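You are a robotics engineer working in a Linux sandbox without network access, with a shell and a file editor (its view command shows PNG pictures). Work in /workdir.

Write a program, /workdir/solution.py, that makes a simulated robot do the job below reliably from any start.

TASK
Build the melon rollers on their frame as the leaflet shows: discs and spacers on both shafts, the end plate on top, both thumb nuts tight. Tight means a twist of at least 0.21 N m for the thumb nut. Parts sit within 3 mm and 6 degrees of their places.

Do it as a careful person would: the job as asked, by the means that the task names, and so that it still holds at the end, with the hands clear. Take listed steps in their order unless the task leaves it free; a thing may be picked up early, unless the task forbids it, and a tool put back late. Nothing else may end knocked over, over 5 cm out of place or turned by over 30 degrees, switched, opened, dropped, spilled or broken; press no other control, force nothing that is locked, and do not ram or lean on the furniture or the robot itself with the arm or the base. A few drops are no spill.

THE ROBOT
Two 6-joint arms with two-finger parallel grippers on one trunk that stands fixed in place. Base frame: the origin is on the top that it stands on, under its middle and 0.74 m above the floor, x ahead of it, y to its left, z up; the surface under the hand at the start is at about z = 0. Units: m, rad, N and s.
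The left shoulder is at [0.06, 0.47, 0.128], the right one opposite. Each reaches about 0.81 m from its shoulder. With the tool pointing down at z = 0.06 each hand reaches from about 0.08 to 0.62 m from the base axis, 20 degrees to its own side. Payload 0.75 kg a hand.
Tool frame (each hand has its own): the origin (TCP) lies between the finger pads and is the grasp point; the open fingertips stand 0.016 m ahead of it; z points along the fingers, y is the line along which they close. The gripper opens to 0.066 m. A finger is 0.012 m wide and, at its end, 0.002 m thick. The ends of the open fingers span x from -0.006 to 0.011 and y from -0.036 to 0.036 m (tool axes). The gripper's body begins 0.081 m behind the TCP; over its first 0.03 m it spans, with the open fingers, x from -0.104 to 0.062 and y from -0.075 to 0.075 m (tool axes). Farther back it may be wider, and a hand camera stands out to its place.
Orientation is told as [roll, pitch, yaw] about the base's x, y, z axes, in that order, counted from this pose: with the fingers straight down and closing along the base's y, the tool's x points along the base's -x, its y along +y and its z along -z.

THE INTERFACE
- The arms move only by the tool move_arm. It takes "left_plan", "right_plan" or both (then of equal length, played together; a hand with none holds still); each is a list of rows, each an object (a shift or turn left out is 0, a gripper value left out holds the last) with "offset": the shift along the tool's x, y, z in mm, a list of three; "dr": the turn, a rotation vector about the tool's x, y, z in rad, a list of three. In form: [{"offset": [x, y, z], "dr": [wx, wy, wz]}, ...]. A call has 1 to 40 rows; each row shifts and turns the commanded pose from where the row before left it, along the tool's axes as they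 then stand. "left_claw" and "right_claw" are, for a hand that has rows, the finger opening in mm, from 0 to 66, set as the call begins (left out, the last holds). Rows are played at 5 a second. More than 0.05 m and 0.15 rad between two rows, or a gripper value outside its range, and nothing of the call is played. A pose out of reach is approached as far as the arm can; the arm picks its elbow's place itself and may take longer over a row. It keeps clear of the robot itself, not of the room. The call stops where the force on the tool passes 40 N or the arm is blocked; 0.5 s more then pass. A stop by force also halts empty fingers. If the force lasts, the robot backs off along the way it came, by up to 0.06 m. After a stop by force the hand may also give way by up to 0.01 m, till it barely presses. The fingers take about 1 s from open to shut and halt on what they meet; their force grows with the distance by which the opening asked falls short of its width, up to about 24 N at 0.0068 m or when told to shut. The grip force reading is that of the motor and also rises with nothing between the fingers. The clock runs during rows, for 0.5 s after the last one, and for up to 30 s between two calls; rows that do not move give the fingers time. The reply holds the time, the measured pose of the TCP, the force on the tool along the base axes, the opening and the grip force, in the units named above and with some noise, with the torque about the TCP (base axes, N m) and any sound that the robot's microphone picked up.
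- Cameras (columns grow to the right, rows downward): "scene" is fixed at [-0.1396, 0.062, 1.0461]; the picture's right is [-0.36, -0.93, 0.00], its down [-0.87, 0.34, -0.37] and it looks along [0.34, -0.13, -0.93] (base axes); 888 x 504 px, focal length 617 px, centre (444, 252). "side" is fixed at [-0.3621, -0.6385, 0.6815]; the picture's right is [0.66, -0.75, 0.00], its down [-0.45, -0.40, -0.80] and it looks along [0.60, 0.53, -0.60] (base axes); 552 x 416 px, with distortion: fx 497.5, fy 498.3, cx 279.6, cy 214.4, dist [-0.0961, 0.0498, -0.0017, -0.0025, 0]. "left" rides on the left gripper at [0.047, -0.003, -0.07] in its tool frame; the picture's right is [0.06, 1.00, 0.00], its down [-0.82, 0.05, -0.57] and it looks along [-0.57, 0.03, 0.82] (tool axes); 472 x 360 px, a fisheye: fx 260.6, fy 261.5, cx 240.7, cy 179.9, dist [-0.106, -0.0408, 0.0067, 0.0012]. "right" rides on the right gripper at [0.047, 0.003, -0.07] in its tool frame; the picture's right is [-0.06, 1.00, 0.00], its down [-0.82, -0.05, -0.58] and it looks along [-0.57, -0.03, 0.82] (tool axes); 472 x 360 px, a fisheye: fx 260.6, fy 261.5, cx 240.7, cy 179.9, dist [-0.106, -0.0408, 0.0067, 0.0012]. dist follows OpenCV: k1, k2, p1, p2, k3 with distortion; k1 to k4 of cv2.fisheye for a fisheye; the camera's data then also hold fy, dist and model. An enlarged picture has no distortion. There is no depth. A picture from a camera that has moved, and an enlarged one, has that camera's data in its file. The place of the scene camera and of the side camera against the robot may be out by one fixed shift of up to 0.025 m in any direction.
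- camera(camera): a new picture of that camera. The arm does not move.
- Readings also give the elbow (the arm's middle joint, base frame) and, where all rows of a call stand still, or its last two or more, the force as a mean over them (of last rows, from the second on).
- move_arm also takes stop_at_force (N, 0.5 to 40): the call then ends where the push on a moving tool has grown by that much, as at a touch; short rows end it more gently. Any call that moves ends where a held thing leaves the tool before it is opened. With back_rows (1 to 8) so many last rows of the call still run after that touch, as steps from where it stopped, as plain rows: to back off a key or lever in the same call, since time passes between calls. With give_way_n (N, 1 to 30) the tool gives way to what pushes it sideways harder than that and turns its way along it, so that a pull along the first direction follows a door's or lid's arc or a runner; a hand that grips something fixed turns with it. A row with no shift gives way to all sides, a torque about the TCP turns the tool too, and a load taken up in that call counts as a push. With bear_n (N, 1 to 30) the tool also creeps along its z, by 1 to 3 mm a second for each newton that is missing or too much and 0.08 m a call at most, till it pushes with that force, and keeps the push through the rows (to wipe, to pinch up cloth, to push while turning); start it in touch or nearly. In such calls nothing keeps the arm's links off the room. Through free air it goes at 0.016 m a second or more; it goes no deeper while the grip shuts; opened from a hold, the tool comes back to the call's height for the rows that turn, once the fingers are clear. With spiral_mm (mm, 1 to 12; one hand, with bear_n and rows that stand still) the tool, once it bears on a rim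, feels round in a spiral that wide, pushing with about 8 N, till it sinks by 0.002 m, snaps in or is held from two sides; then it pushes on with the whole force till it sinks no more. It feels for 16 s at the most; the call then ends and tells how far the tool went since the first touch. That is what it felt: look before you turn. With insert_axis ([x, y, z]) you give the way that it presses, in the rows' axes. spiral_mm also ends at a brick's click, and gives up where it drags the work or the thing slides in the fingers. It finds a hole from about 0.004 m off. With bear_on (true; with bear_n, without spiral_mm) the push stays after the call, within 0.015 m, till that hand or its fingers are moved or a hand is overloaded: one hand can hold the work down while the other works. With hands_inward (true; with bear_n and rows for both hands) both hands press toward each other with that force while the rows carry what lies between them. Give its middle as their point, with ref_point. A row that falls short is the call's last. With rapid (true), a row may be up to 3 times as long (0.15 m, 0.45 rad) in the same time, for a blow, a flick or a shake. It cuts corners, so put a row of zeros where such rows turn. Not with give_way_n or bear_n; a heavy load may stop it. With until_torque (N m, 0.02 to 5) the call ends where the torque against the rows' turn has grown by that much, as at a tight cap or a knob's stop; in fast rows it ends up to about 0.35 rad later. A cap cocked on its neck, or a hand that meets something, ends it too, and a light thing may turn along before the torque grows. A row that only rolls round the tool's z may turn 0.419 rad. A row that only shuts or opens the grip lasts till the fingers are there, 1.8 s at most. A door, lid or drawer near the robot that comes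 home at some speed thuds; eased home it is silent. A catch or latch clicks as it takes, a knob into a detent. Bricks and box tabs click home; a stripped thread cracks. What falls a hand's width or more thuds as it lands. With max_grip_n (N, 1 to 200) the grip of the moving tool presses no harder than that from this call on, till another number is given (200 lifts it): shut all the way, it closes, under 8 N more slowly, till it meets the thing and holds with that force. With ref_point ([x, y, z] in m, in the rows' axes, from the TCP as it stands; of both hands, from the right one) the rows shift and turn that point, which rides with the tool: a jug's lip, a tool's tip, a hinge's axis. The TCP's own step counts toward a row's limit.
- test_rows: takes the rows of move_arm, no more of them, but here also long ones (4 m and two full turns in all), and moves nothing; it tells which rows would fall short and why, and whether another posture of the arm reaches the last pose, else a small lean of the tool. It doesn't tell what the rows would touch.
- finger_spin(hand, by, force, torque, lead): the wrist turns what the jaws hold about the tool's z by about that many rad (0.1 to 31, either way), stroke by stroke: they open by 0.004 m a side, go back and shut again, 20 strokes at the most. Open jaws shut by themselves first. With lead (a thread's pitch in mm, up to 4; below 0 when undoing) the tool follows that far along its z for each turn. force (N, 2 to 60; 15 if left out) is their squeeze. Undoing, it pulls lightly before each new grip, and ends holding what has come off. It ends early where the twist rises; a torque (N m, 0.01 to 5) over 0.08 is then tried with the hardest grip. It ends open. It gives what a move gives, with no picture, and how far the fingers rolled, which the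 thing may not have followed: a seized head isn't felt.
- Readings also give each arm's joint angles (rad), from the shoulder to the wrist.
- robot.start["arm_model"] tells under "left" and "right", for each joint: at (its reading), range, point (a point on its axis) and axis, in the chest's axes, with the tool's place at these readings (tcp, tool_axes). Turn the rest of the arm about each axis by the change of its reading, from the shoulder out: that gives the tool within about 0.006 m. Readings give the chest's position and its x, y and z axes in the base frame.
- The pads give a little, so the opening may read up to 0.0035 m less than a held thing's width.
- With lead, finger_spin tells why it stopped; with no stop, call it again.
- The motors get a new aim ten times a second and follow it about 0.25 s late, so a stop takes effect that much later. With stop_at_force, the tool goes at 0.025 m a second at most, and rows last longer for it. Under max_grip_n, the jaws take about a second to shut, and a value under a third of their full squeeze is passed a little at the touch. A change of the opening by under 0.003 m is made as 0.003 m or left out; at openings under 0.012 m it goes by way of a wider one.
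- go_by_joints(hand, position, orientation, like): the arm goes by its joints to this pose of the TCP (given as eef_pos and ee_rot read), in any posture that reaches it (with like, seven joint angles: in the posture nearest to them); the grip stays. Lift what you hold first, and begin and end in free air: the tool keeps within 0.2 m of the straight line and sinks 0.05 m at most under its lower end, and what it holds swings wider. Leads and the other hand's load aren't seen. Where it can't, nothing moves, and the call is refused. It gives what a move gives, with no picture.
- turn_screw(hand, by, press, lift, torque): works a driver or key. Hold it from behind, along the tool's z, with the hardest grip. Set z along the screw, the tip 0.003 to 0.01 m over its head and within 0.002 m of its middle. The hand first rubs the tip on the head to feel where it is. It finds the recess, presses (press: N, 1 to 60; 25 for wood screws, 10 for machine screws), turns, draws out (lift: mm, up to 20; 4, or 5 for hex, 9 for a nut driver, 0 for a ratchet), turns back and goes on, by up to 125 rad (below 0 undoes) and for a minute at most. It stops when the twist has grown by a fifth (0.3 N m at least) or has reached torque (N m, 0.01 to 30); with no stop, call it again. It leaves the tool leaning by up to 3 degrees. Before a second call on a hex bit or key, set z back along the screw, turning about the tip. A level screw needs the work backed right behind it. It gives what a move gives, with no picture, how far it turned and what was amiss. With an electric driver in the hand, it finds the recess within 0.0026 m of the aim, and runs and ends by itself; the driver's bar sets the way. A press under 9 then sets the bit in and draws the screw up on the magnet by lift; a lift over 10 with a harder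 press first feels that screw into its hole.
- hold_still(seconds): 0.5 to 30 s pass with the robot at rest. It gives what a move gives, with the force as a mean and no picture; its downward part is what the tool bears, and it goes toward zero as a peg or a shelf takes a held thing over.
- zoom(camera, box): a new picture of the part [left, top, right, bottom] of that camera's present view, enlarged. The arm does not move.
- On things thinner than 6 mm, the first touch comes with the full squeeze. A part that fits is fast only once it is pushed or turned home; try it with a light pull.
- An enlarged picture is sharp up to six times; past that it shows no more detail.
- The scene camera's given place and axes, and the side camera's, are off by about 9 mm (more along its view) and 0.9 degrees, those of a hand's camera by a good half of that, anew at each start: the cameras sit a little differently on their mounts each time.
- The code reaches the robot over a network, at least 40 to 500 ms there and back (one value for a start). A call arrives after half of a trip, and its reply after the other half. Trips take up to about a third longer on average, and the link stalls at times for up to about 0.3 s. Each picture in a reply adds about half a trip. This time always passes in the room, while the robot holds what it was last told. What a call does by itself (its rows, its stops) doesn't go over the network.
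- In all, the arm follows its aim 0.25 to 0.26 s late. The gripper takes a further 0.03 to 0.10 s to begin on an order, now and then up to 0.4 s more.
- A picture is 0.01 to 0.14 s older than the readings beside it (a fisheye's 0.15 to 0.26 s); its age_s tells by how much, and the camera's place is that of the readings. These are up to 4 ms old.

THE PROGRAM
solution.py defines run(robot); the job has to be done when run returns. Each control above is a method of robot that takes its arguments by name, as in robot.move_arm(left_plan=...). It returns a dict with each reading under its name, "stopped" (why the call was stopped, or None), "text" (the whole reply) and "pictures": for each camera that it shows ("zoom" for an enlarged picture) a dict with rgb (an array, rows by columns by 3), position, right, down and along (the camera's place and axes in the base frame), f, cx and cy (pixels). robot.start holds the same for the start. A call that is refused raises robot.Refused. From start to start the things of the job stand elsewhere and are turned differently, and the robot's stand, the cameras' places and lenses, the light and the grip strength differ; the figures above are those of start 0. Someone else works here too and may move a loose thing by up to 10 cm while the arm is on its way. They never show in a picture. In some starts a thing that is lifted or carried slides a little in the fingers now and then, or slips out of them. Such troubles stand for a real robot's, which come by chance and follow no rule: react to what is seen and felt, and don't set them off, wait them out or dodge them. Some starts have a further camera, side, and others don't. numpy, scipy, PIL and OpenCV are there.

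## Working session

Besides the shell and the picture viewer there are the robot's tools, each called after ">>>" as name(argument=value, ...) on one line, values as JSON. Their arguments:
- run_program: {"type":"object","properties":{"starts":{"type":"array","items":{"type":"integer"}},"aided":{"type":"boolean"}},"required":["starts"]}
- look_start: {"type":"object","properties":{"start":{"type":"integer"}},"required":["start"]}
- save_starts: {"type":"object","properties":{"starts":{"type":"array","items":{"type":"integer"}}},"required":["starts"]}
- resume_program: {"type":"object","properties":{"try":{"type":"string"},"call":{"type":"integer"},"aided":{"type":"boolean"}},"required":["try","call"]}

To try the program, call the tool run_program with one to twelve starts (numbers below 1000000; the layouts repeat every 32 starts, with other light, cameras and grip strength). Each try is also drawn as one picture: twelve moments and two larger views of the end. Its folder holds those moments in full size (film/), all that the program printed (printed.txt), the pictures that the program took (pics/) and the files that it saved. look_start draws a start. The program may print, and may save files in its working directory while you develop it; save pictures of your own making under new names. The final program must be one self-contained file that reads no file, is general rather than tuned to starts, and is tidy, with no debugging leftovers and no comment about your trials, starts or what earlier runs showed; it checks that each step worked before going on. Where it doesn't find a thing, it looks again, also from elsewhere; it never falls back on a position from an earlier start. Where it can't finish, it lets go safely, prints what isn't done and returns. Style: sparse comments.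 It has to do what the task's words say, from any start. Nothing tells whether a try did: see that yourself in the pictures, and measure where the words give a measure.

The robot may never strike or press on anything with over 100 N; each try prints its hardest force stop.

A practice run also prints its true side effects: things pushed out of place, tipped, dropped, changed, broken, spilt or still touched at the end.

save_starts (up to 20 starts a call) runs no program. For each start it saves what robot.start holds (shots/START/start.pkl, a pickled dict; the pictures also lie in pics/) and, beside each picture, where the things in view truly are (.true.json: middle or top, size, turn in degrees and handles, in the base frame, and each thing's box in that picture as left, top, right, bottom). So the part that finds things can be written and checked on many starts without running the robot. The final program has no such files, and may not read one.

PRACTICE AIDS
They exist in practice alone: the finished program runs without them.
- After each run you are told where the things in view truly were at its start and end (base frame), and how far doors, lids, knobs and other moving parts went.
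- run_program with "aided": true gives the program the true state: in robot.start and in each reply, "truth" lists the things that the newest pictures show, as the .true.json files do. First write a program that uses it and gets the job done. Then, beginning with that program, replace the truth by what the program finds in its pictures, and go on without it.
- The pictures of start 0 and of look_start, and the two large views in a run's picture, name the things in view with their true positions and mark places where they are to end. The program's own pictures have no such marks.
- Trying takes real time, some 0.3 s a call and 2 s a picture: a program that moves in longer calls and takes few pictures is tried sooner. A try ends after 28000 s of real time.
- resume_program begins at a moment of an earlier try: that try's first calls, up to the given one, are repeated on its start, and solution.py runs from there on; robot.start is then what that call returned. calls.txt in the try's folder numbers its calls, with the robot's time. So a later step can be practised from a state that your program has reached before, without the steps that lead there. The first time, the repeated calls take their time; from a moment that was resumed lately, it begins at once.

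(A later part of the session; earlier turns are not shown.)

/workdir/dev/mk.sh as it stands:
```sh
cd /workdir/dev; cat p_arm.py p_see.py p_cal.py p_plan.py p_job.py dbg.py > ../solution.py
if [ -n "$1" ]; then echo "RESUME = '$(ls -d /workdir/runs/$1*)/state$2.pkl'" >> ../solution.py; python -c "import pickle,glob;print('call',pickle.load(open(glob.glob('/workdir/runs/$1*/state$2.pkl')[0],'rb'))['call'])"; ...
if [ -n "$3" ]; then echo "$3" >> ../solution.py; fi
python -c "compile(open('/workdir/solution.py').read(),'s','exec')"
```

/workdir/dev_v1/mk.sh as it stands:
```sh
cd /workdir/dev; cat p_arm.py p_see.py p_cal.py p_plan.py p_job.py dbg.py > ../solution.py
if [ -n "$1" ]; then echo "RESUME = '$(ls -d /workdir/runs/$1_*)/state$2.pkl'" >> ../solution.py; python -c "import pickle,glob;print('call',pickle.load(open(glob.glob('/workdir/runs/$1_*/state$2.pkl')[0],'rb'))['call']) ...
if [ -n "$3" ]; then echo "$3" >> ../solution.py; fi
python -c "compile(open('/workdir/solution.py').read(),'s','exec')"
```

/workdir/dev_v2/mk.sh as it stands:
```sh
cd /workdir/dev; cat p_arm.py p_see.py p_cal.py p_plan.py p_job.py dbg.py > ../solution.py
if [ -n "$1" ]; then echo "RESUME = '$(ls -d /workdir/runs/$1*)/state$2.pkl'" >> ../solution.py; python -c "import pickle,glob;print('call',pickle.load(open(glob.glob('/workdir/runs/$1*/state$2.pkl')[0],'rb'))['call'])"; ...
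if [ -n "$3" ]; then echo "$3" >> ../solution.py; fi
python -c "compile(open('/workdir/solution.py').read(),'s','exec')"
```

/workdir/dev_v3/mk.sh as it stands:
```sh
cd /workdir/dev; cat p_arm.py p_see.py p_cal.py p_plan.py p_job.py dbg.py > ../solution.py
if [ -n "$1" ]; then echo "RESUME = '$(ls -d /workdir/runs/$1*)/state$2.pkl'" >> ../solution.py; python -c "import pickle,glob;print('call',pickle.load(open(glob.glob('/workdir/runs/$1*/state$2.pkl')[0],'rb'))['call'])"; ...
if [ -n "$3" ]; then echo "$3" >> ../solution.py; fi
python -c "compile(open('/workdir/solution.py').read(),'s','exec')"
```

```bash
cd /workdir; sed -n 271,530p dev/p_job.py
```

```text
        part = Part(arm.held, SHAPES[arm.held].height * UP, 0, 1)
        _, put, spot = self.table.spot_for(part, arm, arm.lean, takers, arm.axis)
        if put is None:
            raise Stuck('there is no free place for the ' + arm.held)
        note('put', spot.p * 1e3)  # DEV
        self.travel(arm, at_height(put.p, TRAVEL), put.R)
        if self.notice([self.zoom(arm)]):
            raise Setback('something has moved')
        arm.check(put.p, put.R)
        arm.go(put.p + .015 * UP, put.R)
        arm.go(put.p, put.R, step=.005, free=False)
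        self.table.parts.append(spot)
        self.release(arm, opening(part.kind))

    def free_hands(self):
        for arm in self.arms:
            if arm.adrift:
                arm.rebase()
            if arm.held and self.fits(arm, arm.held):
                self.offered = False
                self.set_down(arm, self.table.takers(arm.held))
            elif arm.held or arm.pose[0][2] < TRAVEL - .01:
                self.astray = (arm.held, arm.pose[0]) if arm.held else self.astray
                self.release(arm, min(max(arm.width + .012, .04), .066))

    def recover(self, kind, near):
        """Brings a missing part back onto the map. One that lies on its side is stood up, and looked at again."""
        table, self.astray = self.table, (kind, near)
        for _ in range(8):
            for part in [part for part in table.parts if part.tilt]:
                table.remove(part)
                near = part.p
            if self.missing(kind):
                self.search(kind, near)
            part = next((part for part in table.parts if part.tilt), None)
            if part is None:
                self.astray = None
                return
            _, grasp, lean = table.righting(part, np.r_[LEANS, STEEP])
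            note('right', np.degrees([part.yaw, part.tilt, grasp.lean, lean]) if grasp else None)  # DEV
            if grasp is None:
                break
            self.pick(part, grasp)
            grasp.arm.lean = lean
            self.set_down(grasp.arm, table.takers(kind))
        raise Stuck(f'a fallen {kind} could not be stood up')

    def clear_frame(self):
        for _ in range(4):
            move = self.table.hemmed_in()
            if move is None:
                return
            self.pick(*move)
            self.free_hands()

    def fetch(self, kind, side):
        """Returns the arm that holds the part upright, after moving the part into its reach if need be."""
        for _ in range(4):
            move = self.table.next_move(kind, side)
            if move is None:
                self.recover(kind, self.table.centre)
                move = self.table.next_move(kind, side)
            if move is None:
                self.survey()
                move = self.table.next_move(kind, side)
            if move is None:
                raise Stuck(f'no {kind} was found within reach')
            part, grasp, direct = move
            if direct and kind == 'end plate':
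                self.measure_span(grasp.arm)
            self.pick(part, grasp)
            if direct:
                return grasp.arm
            self.set_down(grasp.arm, self.table.takers(kind, [side]))
        raise Setback('the part did not come within reach')

    # Fitting

    def aim(self, arm, side):
        """Measures the shaft and the held part. Returns the tool's pose that sets the part's underside on the stub."""
        table, kind = self.table, arm.held
        ways = table.approaches(arm, kind, side)
        if not ways:
            raise Setback('this arm cannot reach the shaft')
        # A nut starts with the wrist wound back, so that it can be turned at once.
        roll = {'thumb nut': -1.5, 'end plate': arm.joints(ways[0].p, ways[0].R)[5]}.get(kind, arm.q[5])
        way = min(ways, key=lambda way: way.cost + .15 * abs(arm.joints(way.p, way.R)[5] - roll))
        if kind == 'end plate':
            self.travel(arm, way.p, way.R)
            top, axes = self.in_hand(arm)
            target, span = np.mean(table.stubs, 0), table.stubs[1] - table.stubs[0]
            wanted = rz(heading(way.R @ DOWN[0]) + wrap(heading(span) - heading(way.R @ DOWN[0]), np.pi))
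        else:
            self.travel(arm, way.p - LOOK_BACK * way.R[:, 0], way.R)
            top, axes = self.in_hand(arm)
            target, wanted = self.find_stub(arm, side), way.R @ DOWN
        R = wanted @ axes.T
        return target + SHAPES[kind].height * UP - R @ top, R

    def press(self, arm, p, R, level):
        """Lines up above the level, aims a little below p, and returns the height at which the hand comes to rest."""
        arm.go(at_height(p, level + .006), R, step=.005, within=.5 * MM)
        arm.go(p - .010 * UP, R, step=.004, free=False)
        note('lower', (arm.pose[0] - p) * 1e3, arm.force)  # DEV
        return arm.pose[0][2]

    def lower(self, arm, edge, R, sink=.006, tries=9):
        """Lowers the held part past an edge. Where it catches, it is lifted and tried a little to the side."""
        level = edge[2]
        for p in [edge, edge, *ring(1.3 * MM, 3, edge)[0], *(edge - ring(1.3 * MM, 3)[0]), edge][:tries]:
            height = self.press(arm, p, R, level)
            if height < level - sink:
                return p
            level = max(level, height)
        raise Caught('the part did not go on')

    def thread(self, arm, side, touch, R):
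        kind = arm.held
        shoulder, seat = (touch[2] - STUB_TOP + z for z in (SHOULDER_TOP, self.table.stacks[side]))
        p = self.lower(arm, touch, R)
        p = self.lower(arm, at_height(p, shoulder), R)
        arm.held = None
        arm.go(at_height(p, max(LOWEST, seat + .002)), R, step=.008, free=False)
        note('down', (arm.pose[0] - at_height(p, max(LOWEST, seat + .002))) * 1e3, arm.force)  # DEV
        self.release(arm, opening(kind))

    def cap(self, arm, side, touch, R):
        p = self.lower(arm, touch, R)
        arm.held = None
        arm.go(p + (SHOULDER_TOP - STUB_TOP - .002) * UP, R, step=.004, free=False)
        note('down', (arm.pose[0] - at_height(p, touch[2] - STUB_TOP + SHOULDER_TOP)) * 1e3, arm.force)  # DEV
        self.release(arm, .066)

    def start_nut(self, arm, side, touch, R):
        """A touch on the plate gives the height of the stub's end. The nut is never lifted away: it may have taken."""
        beside, rise = touch + self.table.aside(side), STUB_TOP - PLATE_TOP
        arm.go(beside + .01 * UP, R)
        level = self.press(arm, beside - rise * UP, R, touch[2] - rise) + rise
        arm.go(at_height(beside, level + .008), R, step=.01)
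        arm.go(at_height(touch, level + .008), R, step=.02)
        with suppress(Caught):
            self.lower(arm, at_height(touch, level), R, sink=.0022, tries=5)
        arm.held = None
        arm.roll(min(1.5, self.stroke_range(arm, touch)[1] - arm.q[5]), .3, PITCH)
        self.release(arm, .044)

    def offer(self, arm, side):
        fit = {'end plate': self.cap, 'thumb nut': self.start_nut}.get(arm.held, self.thread)
        for _ in range(2):
            touch, R = self.aim(arm, side)
            self.offered = True
            try:
                return fit(arm, side, touch, R)
            except Caught:
                self.offered = False
        raise Setback('the part did not go on')

    def stroke_range(self, arm, p):
        """The longest stretch of wrist angles in which the hand turns clear of the robot."""
        q = np.tile(arm.joints(p, DOWN), (57, 1))
        q[:, 5] = np.linspace(-2.8, 2.8, len(q))
        p, R = fk(arm.shoulder, q + arm.offsets)
        runs, _ = ndi.label(gap_to(p[:, None] + gripper(.044) @ tr(R), [POST]) > .015)
        return q[runs == np.bincount(runs[runs > 0]).argmax(), 5][[0, -1]]

    def stroke(self, arm, top, start, angle, step, torque):
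        """Grips the nut anew at this wrist angle and turns it. Tells whether the torque was reached."""
        arm.grip(.044)
        arm.roll(start - arm.q[5])
        p = at_height(top, max(top[2], NUT_TOP) + .002)
        if norm((arm.pose[0] - p) * [1, 1, .4]) > .6 * MM:
            arm.go(p, rz(heading(arm.pose[1] @ DOWN[0])) @ DOWN, step=.01, within=.6 * MM)
        arm.grip(0)
        if not self.fits(arm, 'thumb nut'):
            raise Setback('the nut is not on its shaft')
        stopped = arm.roll(angle, step, lead=PITCH, until_torque=torque)
        note('turn', torque, round(arm.q[5] - start, 3), round((top[2] - NUT_TOP) * 1e3, 1), (arm.pose[0] - p) * 1e3, arm.width, arm.reply[arm.name + '_ft_torque'][2], arm.force, bool(stopped))  # DEV
        return bool(stopped)

    def tighten(self, arm, top):
        """Runs the nut down in long strokes until it bears, then twists it slowly until the torque is met twice."""
        low, high = self.stroke_range(arm, top)
        firm, misses = 0, 0
        while firm < 2:
            if top[2] < NUT_TOP - .008 or misses > 6:
                raise Setback('the nut does not draw tight')
            if firm or self.stroke(arm, top, low, high - low, .4 if top[2] > NUT_TOP + .003 else .2, .15):
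                met = self.stroke(arm, top, (low + high) / 2 - .6, 1.2, .05, max(TWIST - .02 * misses, TIGHT + .06))
                firm, misses = firm + met, misses + (not met)
            else:
                top = top - PITCH * (high - low) / (2 * np.pi) * UP
        self.release(arm, .044)

    def is_on(self, kind, side):
        """Checks the part that was offered; a nut is tightened as well."""
        seen = self.inspect(kind, side)
        if seen and kind == 'thumb nut':
            self.tighten(*seen)
            seen = self.inspect(kind, side)
            if not seen or seen[1][2] > NUT_TOP + .0045:
                raise Setback('the nut is not down on the plate')
        return bool(seen)

    def add(self, kind, side):
        table, self.offered = self.table, False
        for _ in range(20):
            try:
                self.free_hands()
                if table.centre is None:
                    self.survey()
                if self.offered and self.is_on(kind, side):
                    table.plate_on |= kind == 'end plate'
                    table.stacks[side] += SHAPES[kind].height * (kind in LAYERS)
                    self.astray = None
                    return
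                if self.offered or self.astray:
                    self.recover(*self.astray or (kind, table.stubs[side]))
                if self.offered and self.missing(kind):
                    raise Stuck(f'the {kind} is neither on its shaft nor on the table')
                self.offered = False
                self.clear_frame()
                self.offer(self.fetch(kind, side), side)
            except (Setback, self.robot.Refused) as setback:
                note('SETBACK', max(a.reply['time'] for a in self.arms), str(setback)[:150])  # DEV
                if isinstance(setback, Barred) and self.goal:
                    table.refused.append(self.goal)
        raise Stuck(f'the {kind} would not go on')

    def build(self):
        while self.todo:
            save(self)  # DEV
            self.add(*self.todo[0])
            self.todo.pop(0)

    def withdraw(self):
        """Frees both hands and draws them back; a part with no place to go is let down where it is."""
        for attempt in range(6):
            with suppress(Setback, Stuck, self.robot.Refused):
                for arm in self.arms:
                    if arm.held and attempt > 1:
                        arm.let_down()
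                        self.release(arm, opening(arm.held))
                self.free_hands()
                for arm in self.arms:
                    self.park(arm)
                return


def run(robot):
    robot = Proxy(robot)  # DEV
    job = Job(robot)
    restore(job)  # DEV
    try:
        job.build()
    except Stuck as why:
        print(f'Stopped: {why}. Not done:', ', '.join(f'{kind} (shaft {side + 1})' for kind, side in job.todo))
    finally:
        job.withdraw()
    finish(job)  # DEV
```

```bash
cd /workdir; cat tmp/ed.py; cat tmp/st.py; bash dev/mk.sh; wc solution.py; ls runs | tail -25
```

```text
def edit(f,*pairs):
    s=open('/workdir/dev/'+f).read()
    for a,b in pairs:
        assert s.count(a)==1,(s.count(a),a)
        s=s.replace(a,b)
    open('/workdir/dev/'+f,'w').write(s)
def between(f,a,b,new):
    s=open('/workdir/dev/'+f).read(); i=s.index(a); j=s.index(b,i)
    open('/workdir/dev/'+f,'w').write(s[:i]+new+s[j:])
import sys,glob,re,collections,numpy as np
np.set_printoptions(linewidth=200,suppress=True,precision=2)
S=collections.defaultdict(list)
num=lambda s:[float(x) for x in re.findall(r'-?\d+\.?\d*',s)]
for d in sorted(sum([glob.glob(f'runs/{a}_*') for a in sys.argv[1:]],[])):
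    L=[l.strip().split(' ',2) for l in open(d+'/log.txt')]; kind='large disc'; seq=[['la',0]]; cur=None; bad=[]
    for c,tag,*r in L:
        r=r[0] if r else ''
        if tag=='STEP': kind=r.split("'")[1]; seq.append([kind[:2],0])
        if tag=='lower': seq[-1][1]+=1
        if tag=='stub': S['stub'+('P' if kind=='thumb nut' else '')].append((num(r)[-1],d[5:],c))
        if tag=='held': S['held '+kind[-4:]].append((num(r)[-1],d[5:],c))
        if tag=='close': S['close '+kind[-4:]].append((num(r)[-1],d[5:],c))
        if tag=='seated': S['seated '+kind[-4:]].append((num(r)[7],d[5:],c))
        if tag=='down': S['down'].append((-abs(num(r)[2]),d[5:],c))
        if tag=='grip': g=num(r)[1]
        if tag=='frame': S['frame'].append((round(num(r)[0],2),d[5:],c))
        if tag=='SETBACK': bad.append(c+':'+r[7:45])
    print(d[5:],'grip',g,' '.join(f'{n}' for k,n in seq),bad[:6])
for k,v in sorted(S.items()): v.sort(); print(k,len(v),'med',v[len(v)//2][0],[f'{a} {b[:3]}/{b[9:]}:{c}' for a,b,c in v[:4]])
 1518  9570 74862 solution.py
028_start33
029_start33
030_start33
031_start33
032_start33
033_start10
033_start11
033_start12
033_start14
033_start15
033_start16
033_start7
033_start9
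034_start17
034_start18
034_start20
034_start21
034_start23
034_start24
034_start25
034_start26
034_start28
034_start29
034_start30
034_start31
```

>>> run_program(starts=[64,65,66,67,68,69,70,72,77,83,86,91])

```text
start 64: the program ran to its end; ended at 1934 s after 1117 calls; force stops 0; side effects: none; picture: runs/035_start64/film.png
truly, at the start (base frame, m): large disc middle [0.068, -0.318, 0.009], turned 75.0 degrees; large disc middle [0.183, 0.231, 0.009], turned -59.0 degrees; medium disc middle [0.154, -0.344, 0.009], turned -88.0 degrees; medium disc middle [0.251, 0.117, 0.009], turned -142.0 degrees; small disc middle [0.353, 0.149, 0.009], turned -31.0 degrees; small disc middle [0.354, -0.49, 0.009], turned 153.0 degrees; spacer sleeve middle [0.432, 0.166, 0.01], turned 151.0 degrees; spacer sleeve middle [0.156, 0.363, 0.01], turned -83.0 degrees; small disc middle [0.238, -0.167, 0.009], turned 10.0 degrees; small disc middle [0.234, -0.236, 0.009], turned 53.0 degrees; medium disc middle [0.043, 0.294, 0.009], turned -42.0 degrees; medium disc middle [0.412, -0.087, 0.009], turned 121.0 degrees; large disc middle [0.4, 0.276, 0.009], turned -25.0 degrees; large disc middle [0.396, -0.235, 0.009], turned -74.0 degrees; end plate middle [0.32, -0.042, 0.006], turned -84.0 degrees; thumb nut middle [0.422, 0.036, 0.009], turned 8.0 degrees
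truly, at the end (base frame, m): large disc middle [0.225, -0.095, 0.021], turned 54.0 degrees; large disc middle [0.226, -0.006, 0.021], turned -46.0 degrees; medium disc middle [0.225, -0.095, 0.037], turned -75.0 degrees; medium disc middle [0.225, -0.007, 0.037], turned -108.0 degrees; small disc middle [0.226, -0.007, 0.054], turned -95.0 degrees; small disc middle [0.224, -0.094, 0.091], turned -126.0 degrees; spacer sleeve middle [0.224, -0.095, 0.073], turned 93.0 degrees; spacer sleeve middle [0.226, -0.007, 0.073], turned -144.0 degrees; small disc middle [0.225, -0.007, 0.091], turned 31.0 degrees; small disc middle [0.225, -0.095, 0.054], turned 64.0 degrees; medium disc middle [0.225, -0.006, 0.108], turned 16.0 degrees; medium disc middle [0.224, -0.095, 0.108], turned 142.0 degrees; large disc middle [0.225, -0.007, 0.125], turned -105.0 degrees; large disc middle [0.225, -0.095, 0.125], turned -45.0 degrees; end plate middle [0.225, -0.05, 0.142], turned -90.0 degrees; thumb nut middle [0.225, -0.007, 0.156], turned -9.0 degrees
time 1933.4 left 0 noticed large disc [243.4 248.3  17. ] 0.882095696380834|SETBACK 263.6 the part is no longer there|sound  [0.0, 1.0, 0.0], [0.0, 0.0, 1.0]] heard: thud stopped in row 9 (right han|SETBACK 1137.9 stopped in row 9 (right hand): the held thing left the tool; the |noticed thumb nut [ 417.9 -425.5   17. ] 0.9354300162356459|noticed thumb nut [ 338.6 -107.6   17. ] 2.4840963594976997|noticed thumb nut [341.1 -93.2  17. ] 3.3384386174032388

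start 65: the program ran to its end; ended at 1748 s after 955 calls; force stops 0; side effects: none; picture: runs/035_start65/film.png
truly, at the start (base frame, m): large disc middle [0.351, -0.216, 0.009], turned -160.0 degrees; large disc middle [0.098, 0.08, 0.009], turned 72.0 degrees; medium disc middle [0.147, -0.284, 0.009], turned -140.0 degrees; medium disc middle [0.428, 0.269, 0.009], turned 22.0 degrees; small disc middle [0.399, 0.06, 0.009], turned -180.0 degrees; small disc middle [0.254, -0.292, 0.009], turned 139.0 degrees; spacer sleeve middle [0.305, 0.281, 0.01], turned -53.0 degrees; spacer sleeve middle [0.209, 0.273, 0.01], turned -176.0 degrees; small disc middle [0.301, -0.09, 0.009], turned 78.0 degrees; small disc middle [0.171, -0.185, 0.009], turned -21.0 degrees; medium disc middle [0.11, 0.283, 0.009], turned -61.0 degrees; medium disc middle [0.211, -0.425, 0.009], turned -149.0 degrees; large disc middle [0.191, 0.37, 0.009], turned 23.0 degrees; large disc middle [0.355, -0.423, 0.009], turned 70.0 degrees; end plate middle [0.287, 0.156, 0.006], turned -94.0 degrees; thumb nut middle [0.447, -0.019, 0.009], turned 27.0 degrees
truly, at the end (base frame, m): large disc middle [0.225, -0.095, 0.021], turned -136.0 degrees; medium disc middle [0.224, -0.095, 0.037], turned -135.0 degrees; medium disc middle [0.226, -0.007, 0.037], turned -52.0 degrees; small disc middle [0.225, -0.006, 0.054], turned -176.0 degrees; small disc middle [0.225, -0.095, 0.054], turned 164.0 degrees; spacer sleeve middle [0.225, -0.095, 0.073], turned -124.0 degrees; spacer sleeve middle [0.225, -0.006, 0.073], turned 114.0 degrees; small disc middle [0.226, -0.007, 0.091], turned 96.0 degrees; small disc middle [0.224, -0.095, 0.091], turned -28.0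 degrees; medium disc middle [0.226, -0.007, 0.108], turned -82.0 degrees; medium disc middle [0.224, -0.095, 0.108], turned -100.0 degrees; large disc middle [0.226, -0.007, 0.021], turned -36.0 degrees; large disc middle [0.224, -0.095, 0.125], turned 126.0 degrees; end plate middle [0.226, -0.051, 0.142], turned -91.0 degrees; thumb nut middle [0.225, -0.007, 0.156], turned 26.0 degrees; thumb nut middle [0.225, -0.095, 0.156], turned 87.0 degrees
time 1747.9 left 0 noticed spacer [252.4 345.   20. ] 1.7741903585932912|SETBACK 560.5 the part is no longer there|sound  [0.0, 1.0, 0.0], [0.0, 0.0, 1.0]] heard: thud stopped in row 8 (right han|SETBACK 1241.1 stopped in row 8 (right hand): the held thing left the tool; the |noticed end plate [110.2 -24.6  12. ] 1.8696353638324594

start 66: the program ran to its end; ended at 1822 s after 942 calls; force stops 0; side effects: none; picture: runs/035_start66/film.png
truly, at the start (base frame, m): large disc middle [0.409, -0.089, 0.009], turned -130.0 degrees; large disc middle [0.377, 0.399, 0.009], turned -109.0 degrees; medium disc middle [0.232, -0.099, 0.009], turned -90.0 degrees; medium disc middle [0.464, 0.333, 0.009], turned 27.0 degrees; small disc middle [0.327, 0.019, 0.009], turned -96.0 degrees; small disc middle [0.23, -0.235, 0.009], turned -53.0 degrees; spacer sleeve middle [0.032, 0.239, 0.01], turned -41.0 degrees; spacer sleeve middle [0.213, 0.49, 0.01], turned -97.0 degrees; small disc middle [0.146, -0.066, 0.009], turned -9.0 degrees; small disc middle [0.132, 0.134, 0.009], turned -37.0 degrees; medium disc middle [0.259, 0.279, 0.009], turned 148.0 degrees; medium disc middle [0.308, -0.188, 0.009], turned 38.0 degrees; large disc middle [0.232, 0.426, 0.009], turned 94.0 degrees; large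 disc middle [0.119, 0.024, 0.009], turned 127.0 degrees; end plate middle [0.359, 0.146, 0.006], turned -108.0 degrees; thumb nut middle [0.449, 0.183, 0.009], turned 103.0 degrees
truly, at the end (base frame, m): large disc middle [0.225, 0.144, 0.125], turned -80.0 degrees; large disc middle [0.225, 0.055, 0.021], turned -174.0 degrees; medium disc middle [0.225, 0.056, 0.108], turned -62.0 degrees; medium disc middle [0.225, 0.055, 0.037], turned -24.0 degrees; small disc middle [0.225, 0.143, 0.054], turned -99.0 degrees; small disc middle [0.225, 0.144, 0.091], turned -13.0 degrees; spacer sleeve middle [0.225, 0.055, 0.073], turned -11.0 degrees; spacer sleeve middle [0.225, 0.144, 0.073], turned -167.0 degrees; small disc middle [0.224, 0.055, 0.091], turned 8.0 degrees; small disc middle [0.225, 0.055, 0.054], turned -30.0 degrees; medium disc middle [0.225, 0.143, 0.037], turned 134.0 degrees; medium disc middle [0.225, 0.144, 0.108], turned 85.0 degrees; large disc middle [0.226, 0.143, 0.021], turned 39.0 degrees; large disc middle [0.225, 0.056, 0.125], turned 146.0 degrees; end plate middle [0.224, 0.1, 0.142], turned -90.0 degrees; thumb nut middle [0.224, 0.055, 0.156], turned 124.0 degrees
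time 1821.5 left 0 noticed medium disc [197.8 261.3  17. ] 1.7936895671555786|SETBACK 322.8 the part is no longer there

start 67: the program ran to its end; ended at 1491 s after 842 calls; force stops 0; side effects: none; picture: runs/035_start67/film.png
truly, at the start (base frame, m): large disc middle [0.356, -0.377, 0.009], turned -159.0 degrees; large disc middle [0.314, 0.27, 0.009], turned 130.0 degrees; medium disc middle [0.171, -0.257, 0.009], turned 126.0 degrees; medium disc middle [0.202, 0.411, 0.009], turned -96.0 degrees; small disc middle [0.287, -0.026, 0.009], turned -89.0 degrees; small disc middle [0.322, -0.231, 0.009], turned 151.0 degrees; spacer sleeve middle [0.121, 0.088, 0.01], turned 77.0 degrees; spacer sleeve middle [0.414, 0.195, 0.01], turned -121.0 degrees; small disc middle [0.146, -0.369, 0.009], turned -146.0 degrees; small disc middle [0.208, -0.502, 0.009], turned 170.0 degrees; medium disc middle [0.358, 0.369, 0.009], turned 50.0 degrees; medium disc middle [0.369, -0.167, 0.009], turned 176.0 degrees; large disc middle [0.17, 0.254, 0.009], turned 34.0 degrees; large disc middle [0.133, -0.14, 0.009], turned -34.0 degrees; end plate middle [0.42, -0.017, 0.006], turned 78.0 degrees; thumb nut middle [0.468, 0.201, 0.009], turned -85.0 degrees
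truly, at the end (base frame, m): large disc middle [0.226, -0.095, 0.021], turned -109.0 degrees; large disc middle [0.225, -0.007, 0.125], turned 138.0 degrees; medium disc middle [0.225, -0.095, 0.108], turned 119.0 degrees; medium disc middle [0.226, -0.006, 0.108], turned -108.0 degrees; small disc middle [0.225, -0.007, 0.054], turned 73.0 degrees; small disc middle [0.226, -0.095, 0.054], turned 175.0 degrees; spacer sleeve middle [0.225, -0.095, 0.073], turned 57.0 degrees; spacer sleeve middle [0.226, -0.007, 0.073], turned -108.0 degrees; small disc middle [0.226, -0.007, 0.091], turned -48.0 degrees; small disc middle [0.225, -0.095, 0.091], turned -110.0 degrees; medium disc middle [0.225, -0.007, 0.037], turned -45.0 degrees; medium disc middle [0.226, -0.095, 0.037], turned -163.0 degrees; large disc middle [0.226, -0.007, 0.021], turned 79.0 degrees; large disc middle [0.226, -0.095, 0.125], turned -43.0 degrees; end plate middle [0.226, -0.05, 0.142], turned 90.0 degrees; thumb nut middle [0.226, -0.007, 0.156], turned -53.0 degrees
time 1490.5 left 0 noticed small disc [ 236.6 -199.9   17. ] 1.6176041599675517|SETBACK 443.8 the part is no longer there

start 68: the program ran to its end; ended at 1372 s after 820 calls; force stops 0; side effects: none; picture: runs/035_start68/film.png
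truly, at the start (base frame, m): large disc middle [0.216, -0.213, 0.009], turned -123.0 degrees; large disc middle [0.148, 0.347, 0.009], turned -12.0 degrees; medium disc middle [0.372, -0.275, 0.009], turned 168.0 degrees; medium disc middle [0.062, 0.329, 0.009], turned 30.0 degrees; small disc middle [0.272, -0.087, 0.009], turned -128.0 degrees; small disc middle [0.298, -0.314, 0.009], turned 170.0 degrees; spacer sleeve middle [0.375, 0.339, 0.01], turned 86.0 degrees; spacer sleeve middle [0.256, 0.417, 0.01], turned -136.0 degrees; small disc middle [-0.028, -0.107, 0.009], turned 14.0 degrees; small disc middle [0.234, -0.458, 0.009], turned -25.0 degrees; medium disc middle [0.341, 0.194, 0.009], turned -117.0 degrees; medium disc middle [0.312, -0.163, 0.009], turned 165.0 degrees; large disc middle [0.164, 0.182, 0.009], turned -57.0 degrees; large disc middle [0.221, -0.301, 0.009], turned 48.0 degrees; end plate middle [0.31, 0.068, 0.006], turned -169.0 degrees; thumb nut middle [0.011, 0.221, 0.009], turned 86.0 degrees
truly, at the end (base frame, m): large disc middle [0.175, -0.045, 0.021], turned -104.0 degrees; large disc middle [0.176, 0.043, 0.125], turned -31.0 degrees; medium disc middle [0.174, -0.045, 0.108], turned -154.0 degrees; medium disc middle [0.176, 0.043, 0.108], turned -85.0 degrees; small disc middle [0.174, -0.044, 0.054], turned -125.0 degrees; small disc middle [0.174, -0.045, 0.091], turned -152.0 degrees; spacer sleeve middle [0.175, 0.043, 0.073], turned 37.0 degrees; spacer sleeve middle [0.175, -0.045, 0.073], turned -128.0 degrees; small disc middle [0.176, 0.044, 0.091], turned -15.0 degrees; small disc middle [0.175, 0.043, 0.054], turned 115.0 degrees; medium disc middle [0.176, 0.044, 0.037], turned -144.0 degrees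; medium disc middle [0.174, -0.044, 0.037], turned -172.0 degrees; large disc middle [0.176, 0.044, 0.021], turned -54.0 degrees; large disc middle [0.174, -0.045, 0.125], turned 77.0 degrees; end plate middle [0.176, -0.001, 0.142], turned 89.0 degrees; thumb nut middle [0.175, 0.043, 0.156], turned 177.0 degrees
time 1372.0 left 0 SETBACK 779.1 the hand would fall short|SETBACK 783.1 the hand would fall short|SETBACK 787.0 the hand would fall short

start 69: the program ran to its end; ended at 1329 s after 831 calls; force stops 0; side effects: none; picture: runs/035_start69/film.png
truly, at the start (base frame, m): large disc middle [0.014, -0.269, 0.009], turned 5.0 degrees; large disc middle [0.355, 0.301, 0.009], turned 28.0 degrees; medium disc middle [0.292, -0.404, 0.009], turned 27.0 degrees; medium disc middle [0.119, 0.142, 0.009], turned 131.0 degrees; small disc middle [0.306, -0.102, 0.009], turned -52.0 degrees; small disc middle [0.347, -0.331, 0.009], turned 146.0 degrees; spacer sleeve middle [0.393, 0.127, 0.01], turned 18.0 degrees; spacer sleeve middle [0.06, -0.062, 0.01], turned 143.0 degrees; small disc middle [0.382, -0.035, 0.009], turned 124.0 degrees; small disc middle [0.384, -0.118, 0.009], turned 105.0 degrees; medium disc middle [0.087, 0.224, 0.009], turned 13.0 degrees; medium disc middle [0.205, -0.144, 0.009], turned -116.0 degrees; large disc middle [0.283, 0.202, 0.009], turned 157.0 degrees; large disc middle [0.153, -0.285, 0.009], turned -98.0 degrees; end plate middle [0.273, 0.026, 0.006], turned -75.0 degrees; thumb nut middle [0.22, 0.345, 0.009], turned 9.0 degrees
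truly, at the end (base frame, m): large disc middle [0.175, -0.044, 0.125], turned -26.0 degrees; large disc middle [0.176, 0.044, 0.125], turned -12.0 degrees; medium disc middle [0.175, -0.044, 0.037], turned 100.0 degrees; medium disc middle [0.176, 0.045, 0.108], turned 139.0 degrees; small disc middle [0.175, -0.043, 0.054], turned -30.0 degrees; small disc middle [0.176, 0.044, 0.054], turned -87.0 degrees; spacer sleeve middle [0.175, -0.044, 0.073], turned 57.0 degrees; spacer sleeve middle [0.175, 0.044, 0.073], turned -147.0 degrees; small disc middle [0.176, 0.044, 0.091], turned -125.0 degrees; small disc middle [0.175, -0.044, 0.091], turned 136.0 degrees; medium disc middle [0.175, 0.044, 0.037], turned 25.0 degrees; medium disc middle [0.175, -0.044, 0.108], turned -107.0 degrees; large disc middle [0.175, 0.044, 0.021], turned 130.0 degrees; large disc middle [0.175, -0.044, 0.021], turned -86.0 degrees; end plate middle [0.175, 0.0, 0.142], turned -91.0 degrees; thumb nut middle [0.176, 0.044, 0.156], turned 37.0 degrees
time 1328.9 left 0

start 70: the program ran to its end; ended at 1454 s after 865 calls; force stops 0; side effects: none; picture: runs/035_start70/film.png
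truly, at the start (base frame, m): large disc middle [0.219, -0.245, 0.009], turned 9.0 degrees; large disc middle [0.021, 0.194, 0.009], turned 24.0 degrees; medium disc middle [0.298, -0.334, 0.009], turned -110.0 degrees; medium disc middle [0.216, 0.339, 0.009], turned -51.0 degrees; small disc middle [0.315, 0.174, 0.009], turned -147.0 degrees; small disc middle [0.406, -0.257, 0.009], turned 11.0 degrees; spacer sleeve middle [0.288, 0.095, 0.01], turned -6.0 degrees; spacer sleeve middle [0.101, 0.042, 0.01], turned -127.0 degrees; small disc middle [0.291, -0.205, 0.009], turned -137.0 degrees; small disc middle [0.188, -0.373, 0.009], turned -67.0 degrees; medium disc middle [0.374, -0.056, 0.009], turned -178.0 degrees; medium disc middle [0.113, -0.346, 0.009], turned 85.0 degrees; large disc middle [0.379, 0.038, 0.009], turned 71.0 degrees; large disc middle [0.393, -0.446, 0.009], turned -92.0 degrees; end plate middle [0.286, -0.042, 0.006], turned -91.0 degrees; thumb nut middle [0.211, 0.143, 0.009], turned -28.0 degrees
truly, at the end (base frame, m): large disc middle [0.174, -0.095, 0.125], turned 31.0 degrees; large disc middle [0.176, -0.006, 0.021], turned 55.0 degrees; medium disc middle [0.175, -0.094, 0.037], turned -66.0 degrees; medium disc middle [0.176, -0.006, 0.037], turned -97.0 degrees; small disc middle [0.175, -0.006, 0.054], turned 173.0 degrees; small disc middle [0.175, -0.007, 0.091], turned 50.0 degrees; spacer sleeve middle [0.176, -0.006, 0.073], turned -28.0 degrees; spacer sleeve middle [0.174, -0.095, 0.073], turned -146.0 degrees; small disc middle [0.175, -0.095, 0.091], turned -112.0 degrees; small disc middle [0.175, -0.095, 0.054], turned -17.0 degrees; medium disc middle [0.174, -0.095, 0.108], turned -156.0 degrees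; medium disc middle [0.175, -0.007, 0.108], turned 94.0 degrees; large disc middle [0.175, -0.007, 0.125], turned 50.0 degrees; large disc middle [0.174, -0.095, 0.021], turned -27.0 degrees; end plate middle [0.175, -0.051, 0.142], turned -91.0 degrees; thumb nut middle [0.175, -0.095, 0.156], turned 36.0 degrees
time 1454.0 left 0 SETBACK 766.8 the hand would fall short|SETBACK 771.7 the hand would fall short|SETBACK 776.5 the hand would fall short

start 72: the program ran to its end; ended at 1351 s after 848 calls; force stops 0; side effects: none; picture: runs/035_start72/film.png
truly, at the start (base frame, m): large disc middle [0.33, -0.09, 0.009], turned 30.0 degrees; large disc middle [0.23, 0.284, 0.009], turned -177.0 degrees; medium disc middle [0.23, -0.473, 0.009], turned -44.0 degrees; medium disc middle [0.102, 0.181, 0.009], turned 62.0 degrees; small disc middle [0.199, 0.177, 0.009], turned 16.0 degrees; small disc middle [0.151, -0.176, 0.009], turned 149.0 degrees; spacer sleeve middle [0.351, 0.229, 0.01], turned -150.0 degrees; spacer sleeve middle [0.108, 0.305, 0.01], turned -6.0 degrees; small disc middle [0.341, -0.224, 0.009], turned -34.0 degrees; small disc middle [0.346, 0.031, 0.009], turned -48.0 degrees; medium disc middle [-0.105, 0.042, 0.009], turned 155.0 degrees; medium disc middle [0.225, -0.344, 0.009], turned 168.0 degrees; large disc middle [0.153, 0.106, 0.009], turned -80.0 degrees; large disc middle [0.056, -0.314, 0.009], turned -19.0 degrees; end plate middle [0.222, -0.022, 0.006], turned 76.0 degrees; thumb nut middle [0.322, 0.125, 0.009], turned 77.0 degrees
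truly, at the end (base frame, m): large disc middle [0.126, -0.094, 0.125], turned 63.0 degrees; large disc middle [0.126, -0.005, 0.021], turned 147.0 degrees; medium disc middle [0.125, -0.094, 0.037], turned 33.0 degrees; medium disc middle [0.126, -0.006, 0.037], turned 34.0 degrees; small disc middle [0.126, -0.005, 0.054], turned -4.0 degrees; small disc middle [0.125, -0.093, 0.091], turned 153.0 degrees; spacer sleeve middle [0.126, -0.006, 0.073], turned 172.0 degrees; spacer sleeve middle [0.126, -0.093, 0.073], turned 74.0 degrees; small disc middle [0.125, -0.093, 0.054], turned 6.0 degrees; small disc middle [0.125, -0.005, 0.091], turned -78.0 degrees; medium disc middle [0.125, -0.005, 0.108], turned -142.0 degrees; medium disc middle [0.126, -0.093, 0.108], turned -150.0 degrees; large disc middle [0.125, -0.005, 0.125], turned -88.0 degrees; large disc middle [0.125, -0.094, 0.021], turned -27.0 degrees; end plate middle [0.125, -0.049, 0.142], turned 90.0 degrees; thumb nut middle [0.126, -0.005, 0.156], turned 93.0 degrees
time 1351.1 left 0 noticed medium disc [155.8 205.1  17. ] 1.7957108363582335|SETBACK 324.1 the part is no longer there

start 77: the program ran to its end; ended at 1348 s after 837 calls; force stops 0; side effects: none; picture: runs/035_start77/film.png
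truly, at the start (base frame, m): large disc middle [0.401, -0.524, 0.009], turned 66.0 degrees; large disc middle [0.294, 0.048, 0.009], turned -130.0 degrees; medium disc middle [0.415, -0.311, 0.009], turned 140.0 degrees; medium disc middle [0.369, -0.157, 0.009], turned -116.0 degrees; small disc middle [0.381, -0.057, 0.009], turned 0.0 degrees; small disc middle [0.131, -0.288, 0.009], turned 159.0 degrees; spacer sleeve middle [0.112, 0.005, 0.01], turned -44.0 degrees; spacer sleeve middle [0.474, 0.238, 0.01], turned 165.0 degrees; small disc middle [0.196, -0.399, 0.009], turned 158.0 degrees; small disc middle [0.358, -0.412, 0.009], turned -35.0 degrees; medium disc middle [0.211, 0.297, 0.009], turned 61.0 degrees; medium disc middle [0.173, -0.069, 0.009], turned -76.0 degrees; large disc middle [0.232, 0.196, 0.009], turned -73.0 degrees; large disc middle [0.296, -0.29, 0.009], turned 7.0 degrees; end plate middle [0.469, -0.129, 0.006], turned 69.0 degrees; thumb nut middle [0.391, 0.098, 0.009], turned 93.0 degrees
truly, at the end (base frame, m): large disc middle [0.275, -0.056, 0.021], turned 133.0 degrees; large disc middle [0.274, -0.143, 0.125], turned -169.0 degrees; medium disc middle [0.274, -0.143, 0.037], turned 166.0 degrees; medium disc middle [0.275, -0.143, 0.108], turned -105.0 degrees; small disc middle [0.275, -0.056, 0.091], turned 13.0 degrees; small disc middle [0.274, -0.144, 0.054], turned 149.0 degrees; spacer sleeve middle [0.274, -0.144, 0.073], turned -76.0 degrees; spacer sleeve middle [0.275, -0.055, 0.073], turned 124.0 degrees; small disc middle [0.276, -0.056, 0.054], turned -170.0 degrees; small disc middle [0.274, -0.144, 0.091], turned 14.0 degrees; medium disc middle [0.275, -0.056, 0.108], turned 11.0 degrees;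 medium disc middle [0.276, -0.055, 0.037], turned -81.0 degrees; large disc middle [0.276, -0.055, 0.125], turned -126.0 degrees; large disc middle [0.275, -0.144, 0.021], turned 26.0 degrees; end plate middle [0.276, -0.099, 0.142], turned 90.0 degrees; thumb nut middle [0.275, -0.055, 0.156], turned 111.0 degrees
time 1347.7 left 0

start 83: the program ran to its end; ended at 1528 s after 973 calls; force stops 0; side effects: none; picture: runs/035_start83/film.png
truly, at the start (base frame, m): large disc middle [0.354, 0.04, 0.009], turned 154.0 degrees; large disc middle [0.508, 0.28, 0.009], turned 79.0 degrees; medium disc middle [0.38, -0.178, 0.009], turned -69.0 degrees; medium disc middle [0.478, 0.136, 0.009], turned 63.0 degrees; small disc middle [0.177, 0.091, 0.009], turned 123.0 degrees; small disc middle [0.107, -0.225, 0.009], turned 130.0 degrees; spacer sleeve middle [0.408, 0.405, 0.01], turned -27.0 degrees; spacer sleeve middle [0.251, 0.299, 0.01], turned 99.0 degrees; small disc middle [0.166, -0.159, 0.009], turned -110.0 degrees; small disc middle [0.442, -0.263, 0.009], turned 91.0 degrees; medium disc middle [0.331, 0.261, 0.009], turned -69.0 degrees; medium disc middle [0.372, -0.085, 0.009], turned -52.0 degrees; large disc middle [0.365, 0.161, 0.009], turned 25.0 degrees; large disc middle [0.469, -0.433, 0.009], turned 122.0 degrees; end plate middle [0.454, -0.02, 0.006], turned 90.0 degrees; thumb nut middle [0.177, 0.266, 0.009], turned 52.0 degrees
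truly, at the end (base frame, m): large disc middle [0.275, 0.044, 0.125], turned 76.0 degrees; large disc middle [0.275, 0.044, 0.021], turned 44.0 degrees; medium disc middle [0.275, -0.045, 0.037], turned -44.0 degrees; medium disc middle [0.275, 0.043, 0.108], turned 44.0 degrees; small disc middle [0.275, 0.044, 0.054], turned 136.0 degrees; small disc middle [0.274, -0.044, 0.054], turned 106.0 degrees; spacer sleeve middle [0.276, 0.043, 0.073], turned -75.0 degrees; spacer sleeve middle [0.275, -0.044, 0.073], turned 40.0 degrees; small disc middle [0.275, 0.044, 0.091], turned -78.0 degrees; small disc middle [0.274, -0.045, 0.091], turned 122.0 degrees; medium disc middle [0.276, 0.043, 0.037], turned -86.0 degrees; medium disc middle [0.275, -0.045, 0.108], turned -43.0 degrees; large disc middle [0.275, -0.045, 0.125], turned -36.0 degrees; large disc middle [0.275, -0.045, 0.021], turned 177.0 degrees; end plate middle [0.276, 0.0, 0.142], turned -91.0 degrees; thumb nut middle [0.275, 0.044, 0.156], turned 107.0 degrees
time 1528.4 left 0 SETBACK 1149.4 stopped in row 8 (right hand): the held thing left the tool; the |noticed thumb nut [167.3 -44.6  17. ] 2.390470133791225

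start 86: the program ran to its end; ended at 1552 s after 863 calls; force stops 0; side effects: none; picture: runs/035_start86/film.png
truly, at the start (base frame, m): large disc middle [0.222, -0.12, 0.009], turned -68.0 degrees; large disc middle [0.273, 0.086, 0.009], turned -18.0 degrees; medium disc middle [0.184, -0.29, 0.009], turned 170.0 degrees; medium disc middle [0.35, 0.363, 0.009], turned 160.0 degrees; small disc middle [0.275, 0.2, 0.009], turned 71.0 degrees; small disc middle [0.25, -0.23, 0.009], turned 173.0 degrees; spacer sleeve middle [0.367, 0.074, 0.01], turned 179.0 degrees; spacer sleeve middle [0.243, 0.333, 0.01], turned 34.0 degrees; small disc middle [0.326, -0.32, 0.009], turned -14.0 degrees; small disc middle [0.354, -0.18, 0.009], turned -151.0 degrees; medium disc middle [0.016, 0.243, 0.009], turned -99.0 degrees; medium disc middle [0.077, -0.305, 0.009], turned -4.0 degrees; large disc middle [0.417, 0.251, 0.009], turned 61.0 degrees; large disc middle [0.092, -0.231, 0.009], turned -74.0 degrees; end plate middle [0.361, -0.045, 0.006], turned -68.0 degrees; thumb nut middle [0.068, 0.175, 0.009], turned 142.0 degrees
truly, at the end (base frame, m): large disc middle [0.174, 0.007, 0.125], turned -56.0 degrees; large disc middle [0.175, 0.095, 0.125], turned -38.0 degrees; medium disc middle [0.174, 0.006, 0.037], turned -175.0 degrees; medium disc middle [0.176, 0.095, 0.108], turned 111.0 degrees; small disc middle [0.176, 0.095, 0.054], turned 51.0 degrees; small disc middle [0.175, 0.006, 0.091], turned -166.0 degrees; spacer sleeve middle [0.176, 0.094, 0.073], turned 148.0 degrees; spacer sleeve middle [0.175, 0.006, 0.073], turned -5.0 degrees; small disc middle [0.175, 0.006, 0.054], turned 35.0 degrees; small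 disc middle [0.176, 0.094, 0.091], turned 177.0 degrees; medium disc middle [0.176, 0.095, 0.037], turned -69.0 degrees; medium disc middle [0.174, 0.006, 0.108], turned -14.0 degrees; large disc middle [0.176, 0.095, 0.021], turned 21.0 degrees; large disc middle [0.174, 0.006, 0.021], turned -85.0 degrees; end plate middle [0.175, 0.051, 0.142], turned -91.0 degrees; thumb nut middle [0.175, 0.006, 0.156], turned -141.0 degrees
time 1552.1 left 0

start 91: the program ran to its end; ended at 1642 s after 985 calls; force stops 0; side effects: none; picture: runs/035_start91/film.png
truly, at the start (base frame, m): large disc middle [0.122, -0.171, 0.009], turned 19.0 degrees; large disc middle [0.285, 0.188, 0.009], turned -111.0 degrees; medium disc middle [0.264, -0.33, 0.009], turned -111.0 degrees; medium disc middle [0.07, 0.161, 0.009], turned 7.0 degrees; small disc middle [0.353, 0.275, 0.009], turned 147.0 degrees; small disc middle [0.595, -0.206, 0.009], turned -14.0 degrees; spacer sleeve middle [0.504, 0.36, 0.01], turned -155.0 degrees; spacer sleeve middle [0.512, 0.262, 0.01], turned -113.0 degrees; small disc middle [0.418, -0.157, 0.009], turned 123.0 degrees; small disc middle [0.404, -0.269, 0.009], turned 105.0 degrees; medium disc middle [0.194, 0.256, 0.009], turned 163.0 degrees; medium disc middle [0.192, -0.043, 0.009], turned -115.0 degrees; large disc middle [0.442, 0.143, 0.009], turned 42.0 degrees; large disc middle [0.373, -0.458, 0.009], turned -81.0 degrees; end plate middle [0.403, -0.001, 0.006], turned -90.0 degrees; thumb nut middle [0.338, 0.381, 0.009], turned -130.0 degrees
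truly, at the end (base frame, m): large disc middle [0.275, -0.044, 0.021], turned -2.0 degrees; large disc middle [0.276, 0.044, 0.125], turned -122.0 degrees; medium disc middle [0.275, -0.045, 0.037], turned -81.0 degrees; medium disc middle [0.275, 0.044, 0.037], turned 33.0 degrees; small disc middle [0.275, 0.043, 0.054], turned 110.0 degrees; small disc middle [0.276, 0.043, 0.091], turned 44.0 degrees; spacer sleeve middle [0.276, 0.044, 0.073], turned 156.0 degrees; spacer sleeve middle [0.274, -0.044, 0.073], turned -172.0 degrees; small disc middle [0.274, -0.044, 0.091], turned 142.0 degrees; small disc middle [0.274, -0.044, 0.054], turned 136.0 degrees; medium disc middle [0.275, 0.044, 0.108], turned -160.0 degrees; medium disc middle [0.274, -0.044, 0.108], turned -126.0 degrees; large disc middle [0.276, 0.044, 0.021], turned 17.0 degrees; large disc middle [0.274, -0.044, 0.125], turned -21.0 degrees; end plate middle [0.275, 0.0, 0.142], turned 89.0 degrees; thumb nut middle [0.275, 0.044, 0.156], turned -167.0 degrees
time 1641.6 left 0 noticed medium disc [ 97.1 264.4  17. ] 1.49417523714322|SETBACK 314.6 the part is no longer there|sound [0.0, 1.0, 0.0], [0.0, 0.0, 1.0]] heard: thud stopped in row 10 (right han|SETBACK 988.0 stopped in row 10 (right hand): the held thing left the tool; the |noticed end plate [141.2  17.7  12. ] 3.2660848667402456|SETBACK 1273.8 stopped in row 6 (left hand): the held thing left the tool; the c|noticed thumb nut [154.   -3.4  17. ] 3.401478787888305
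```

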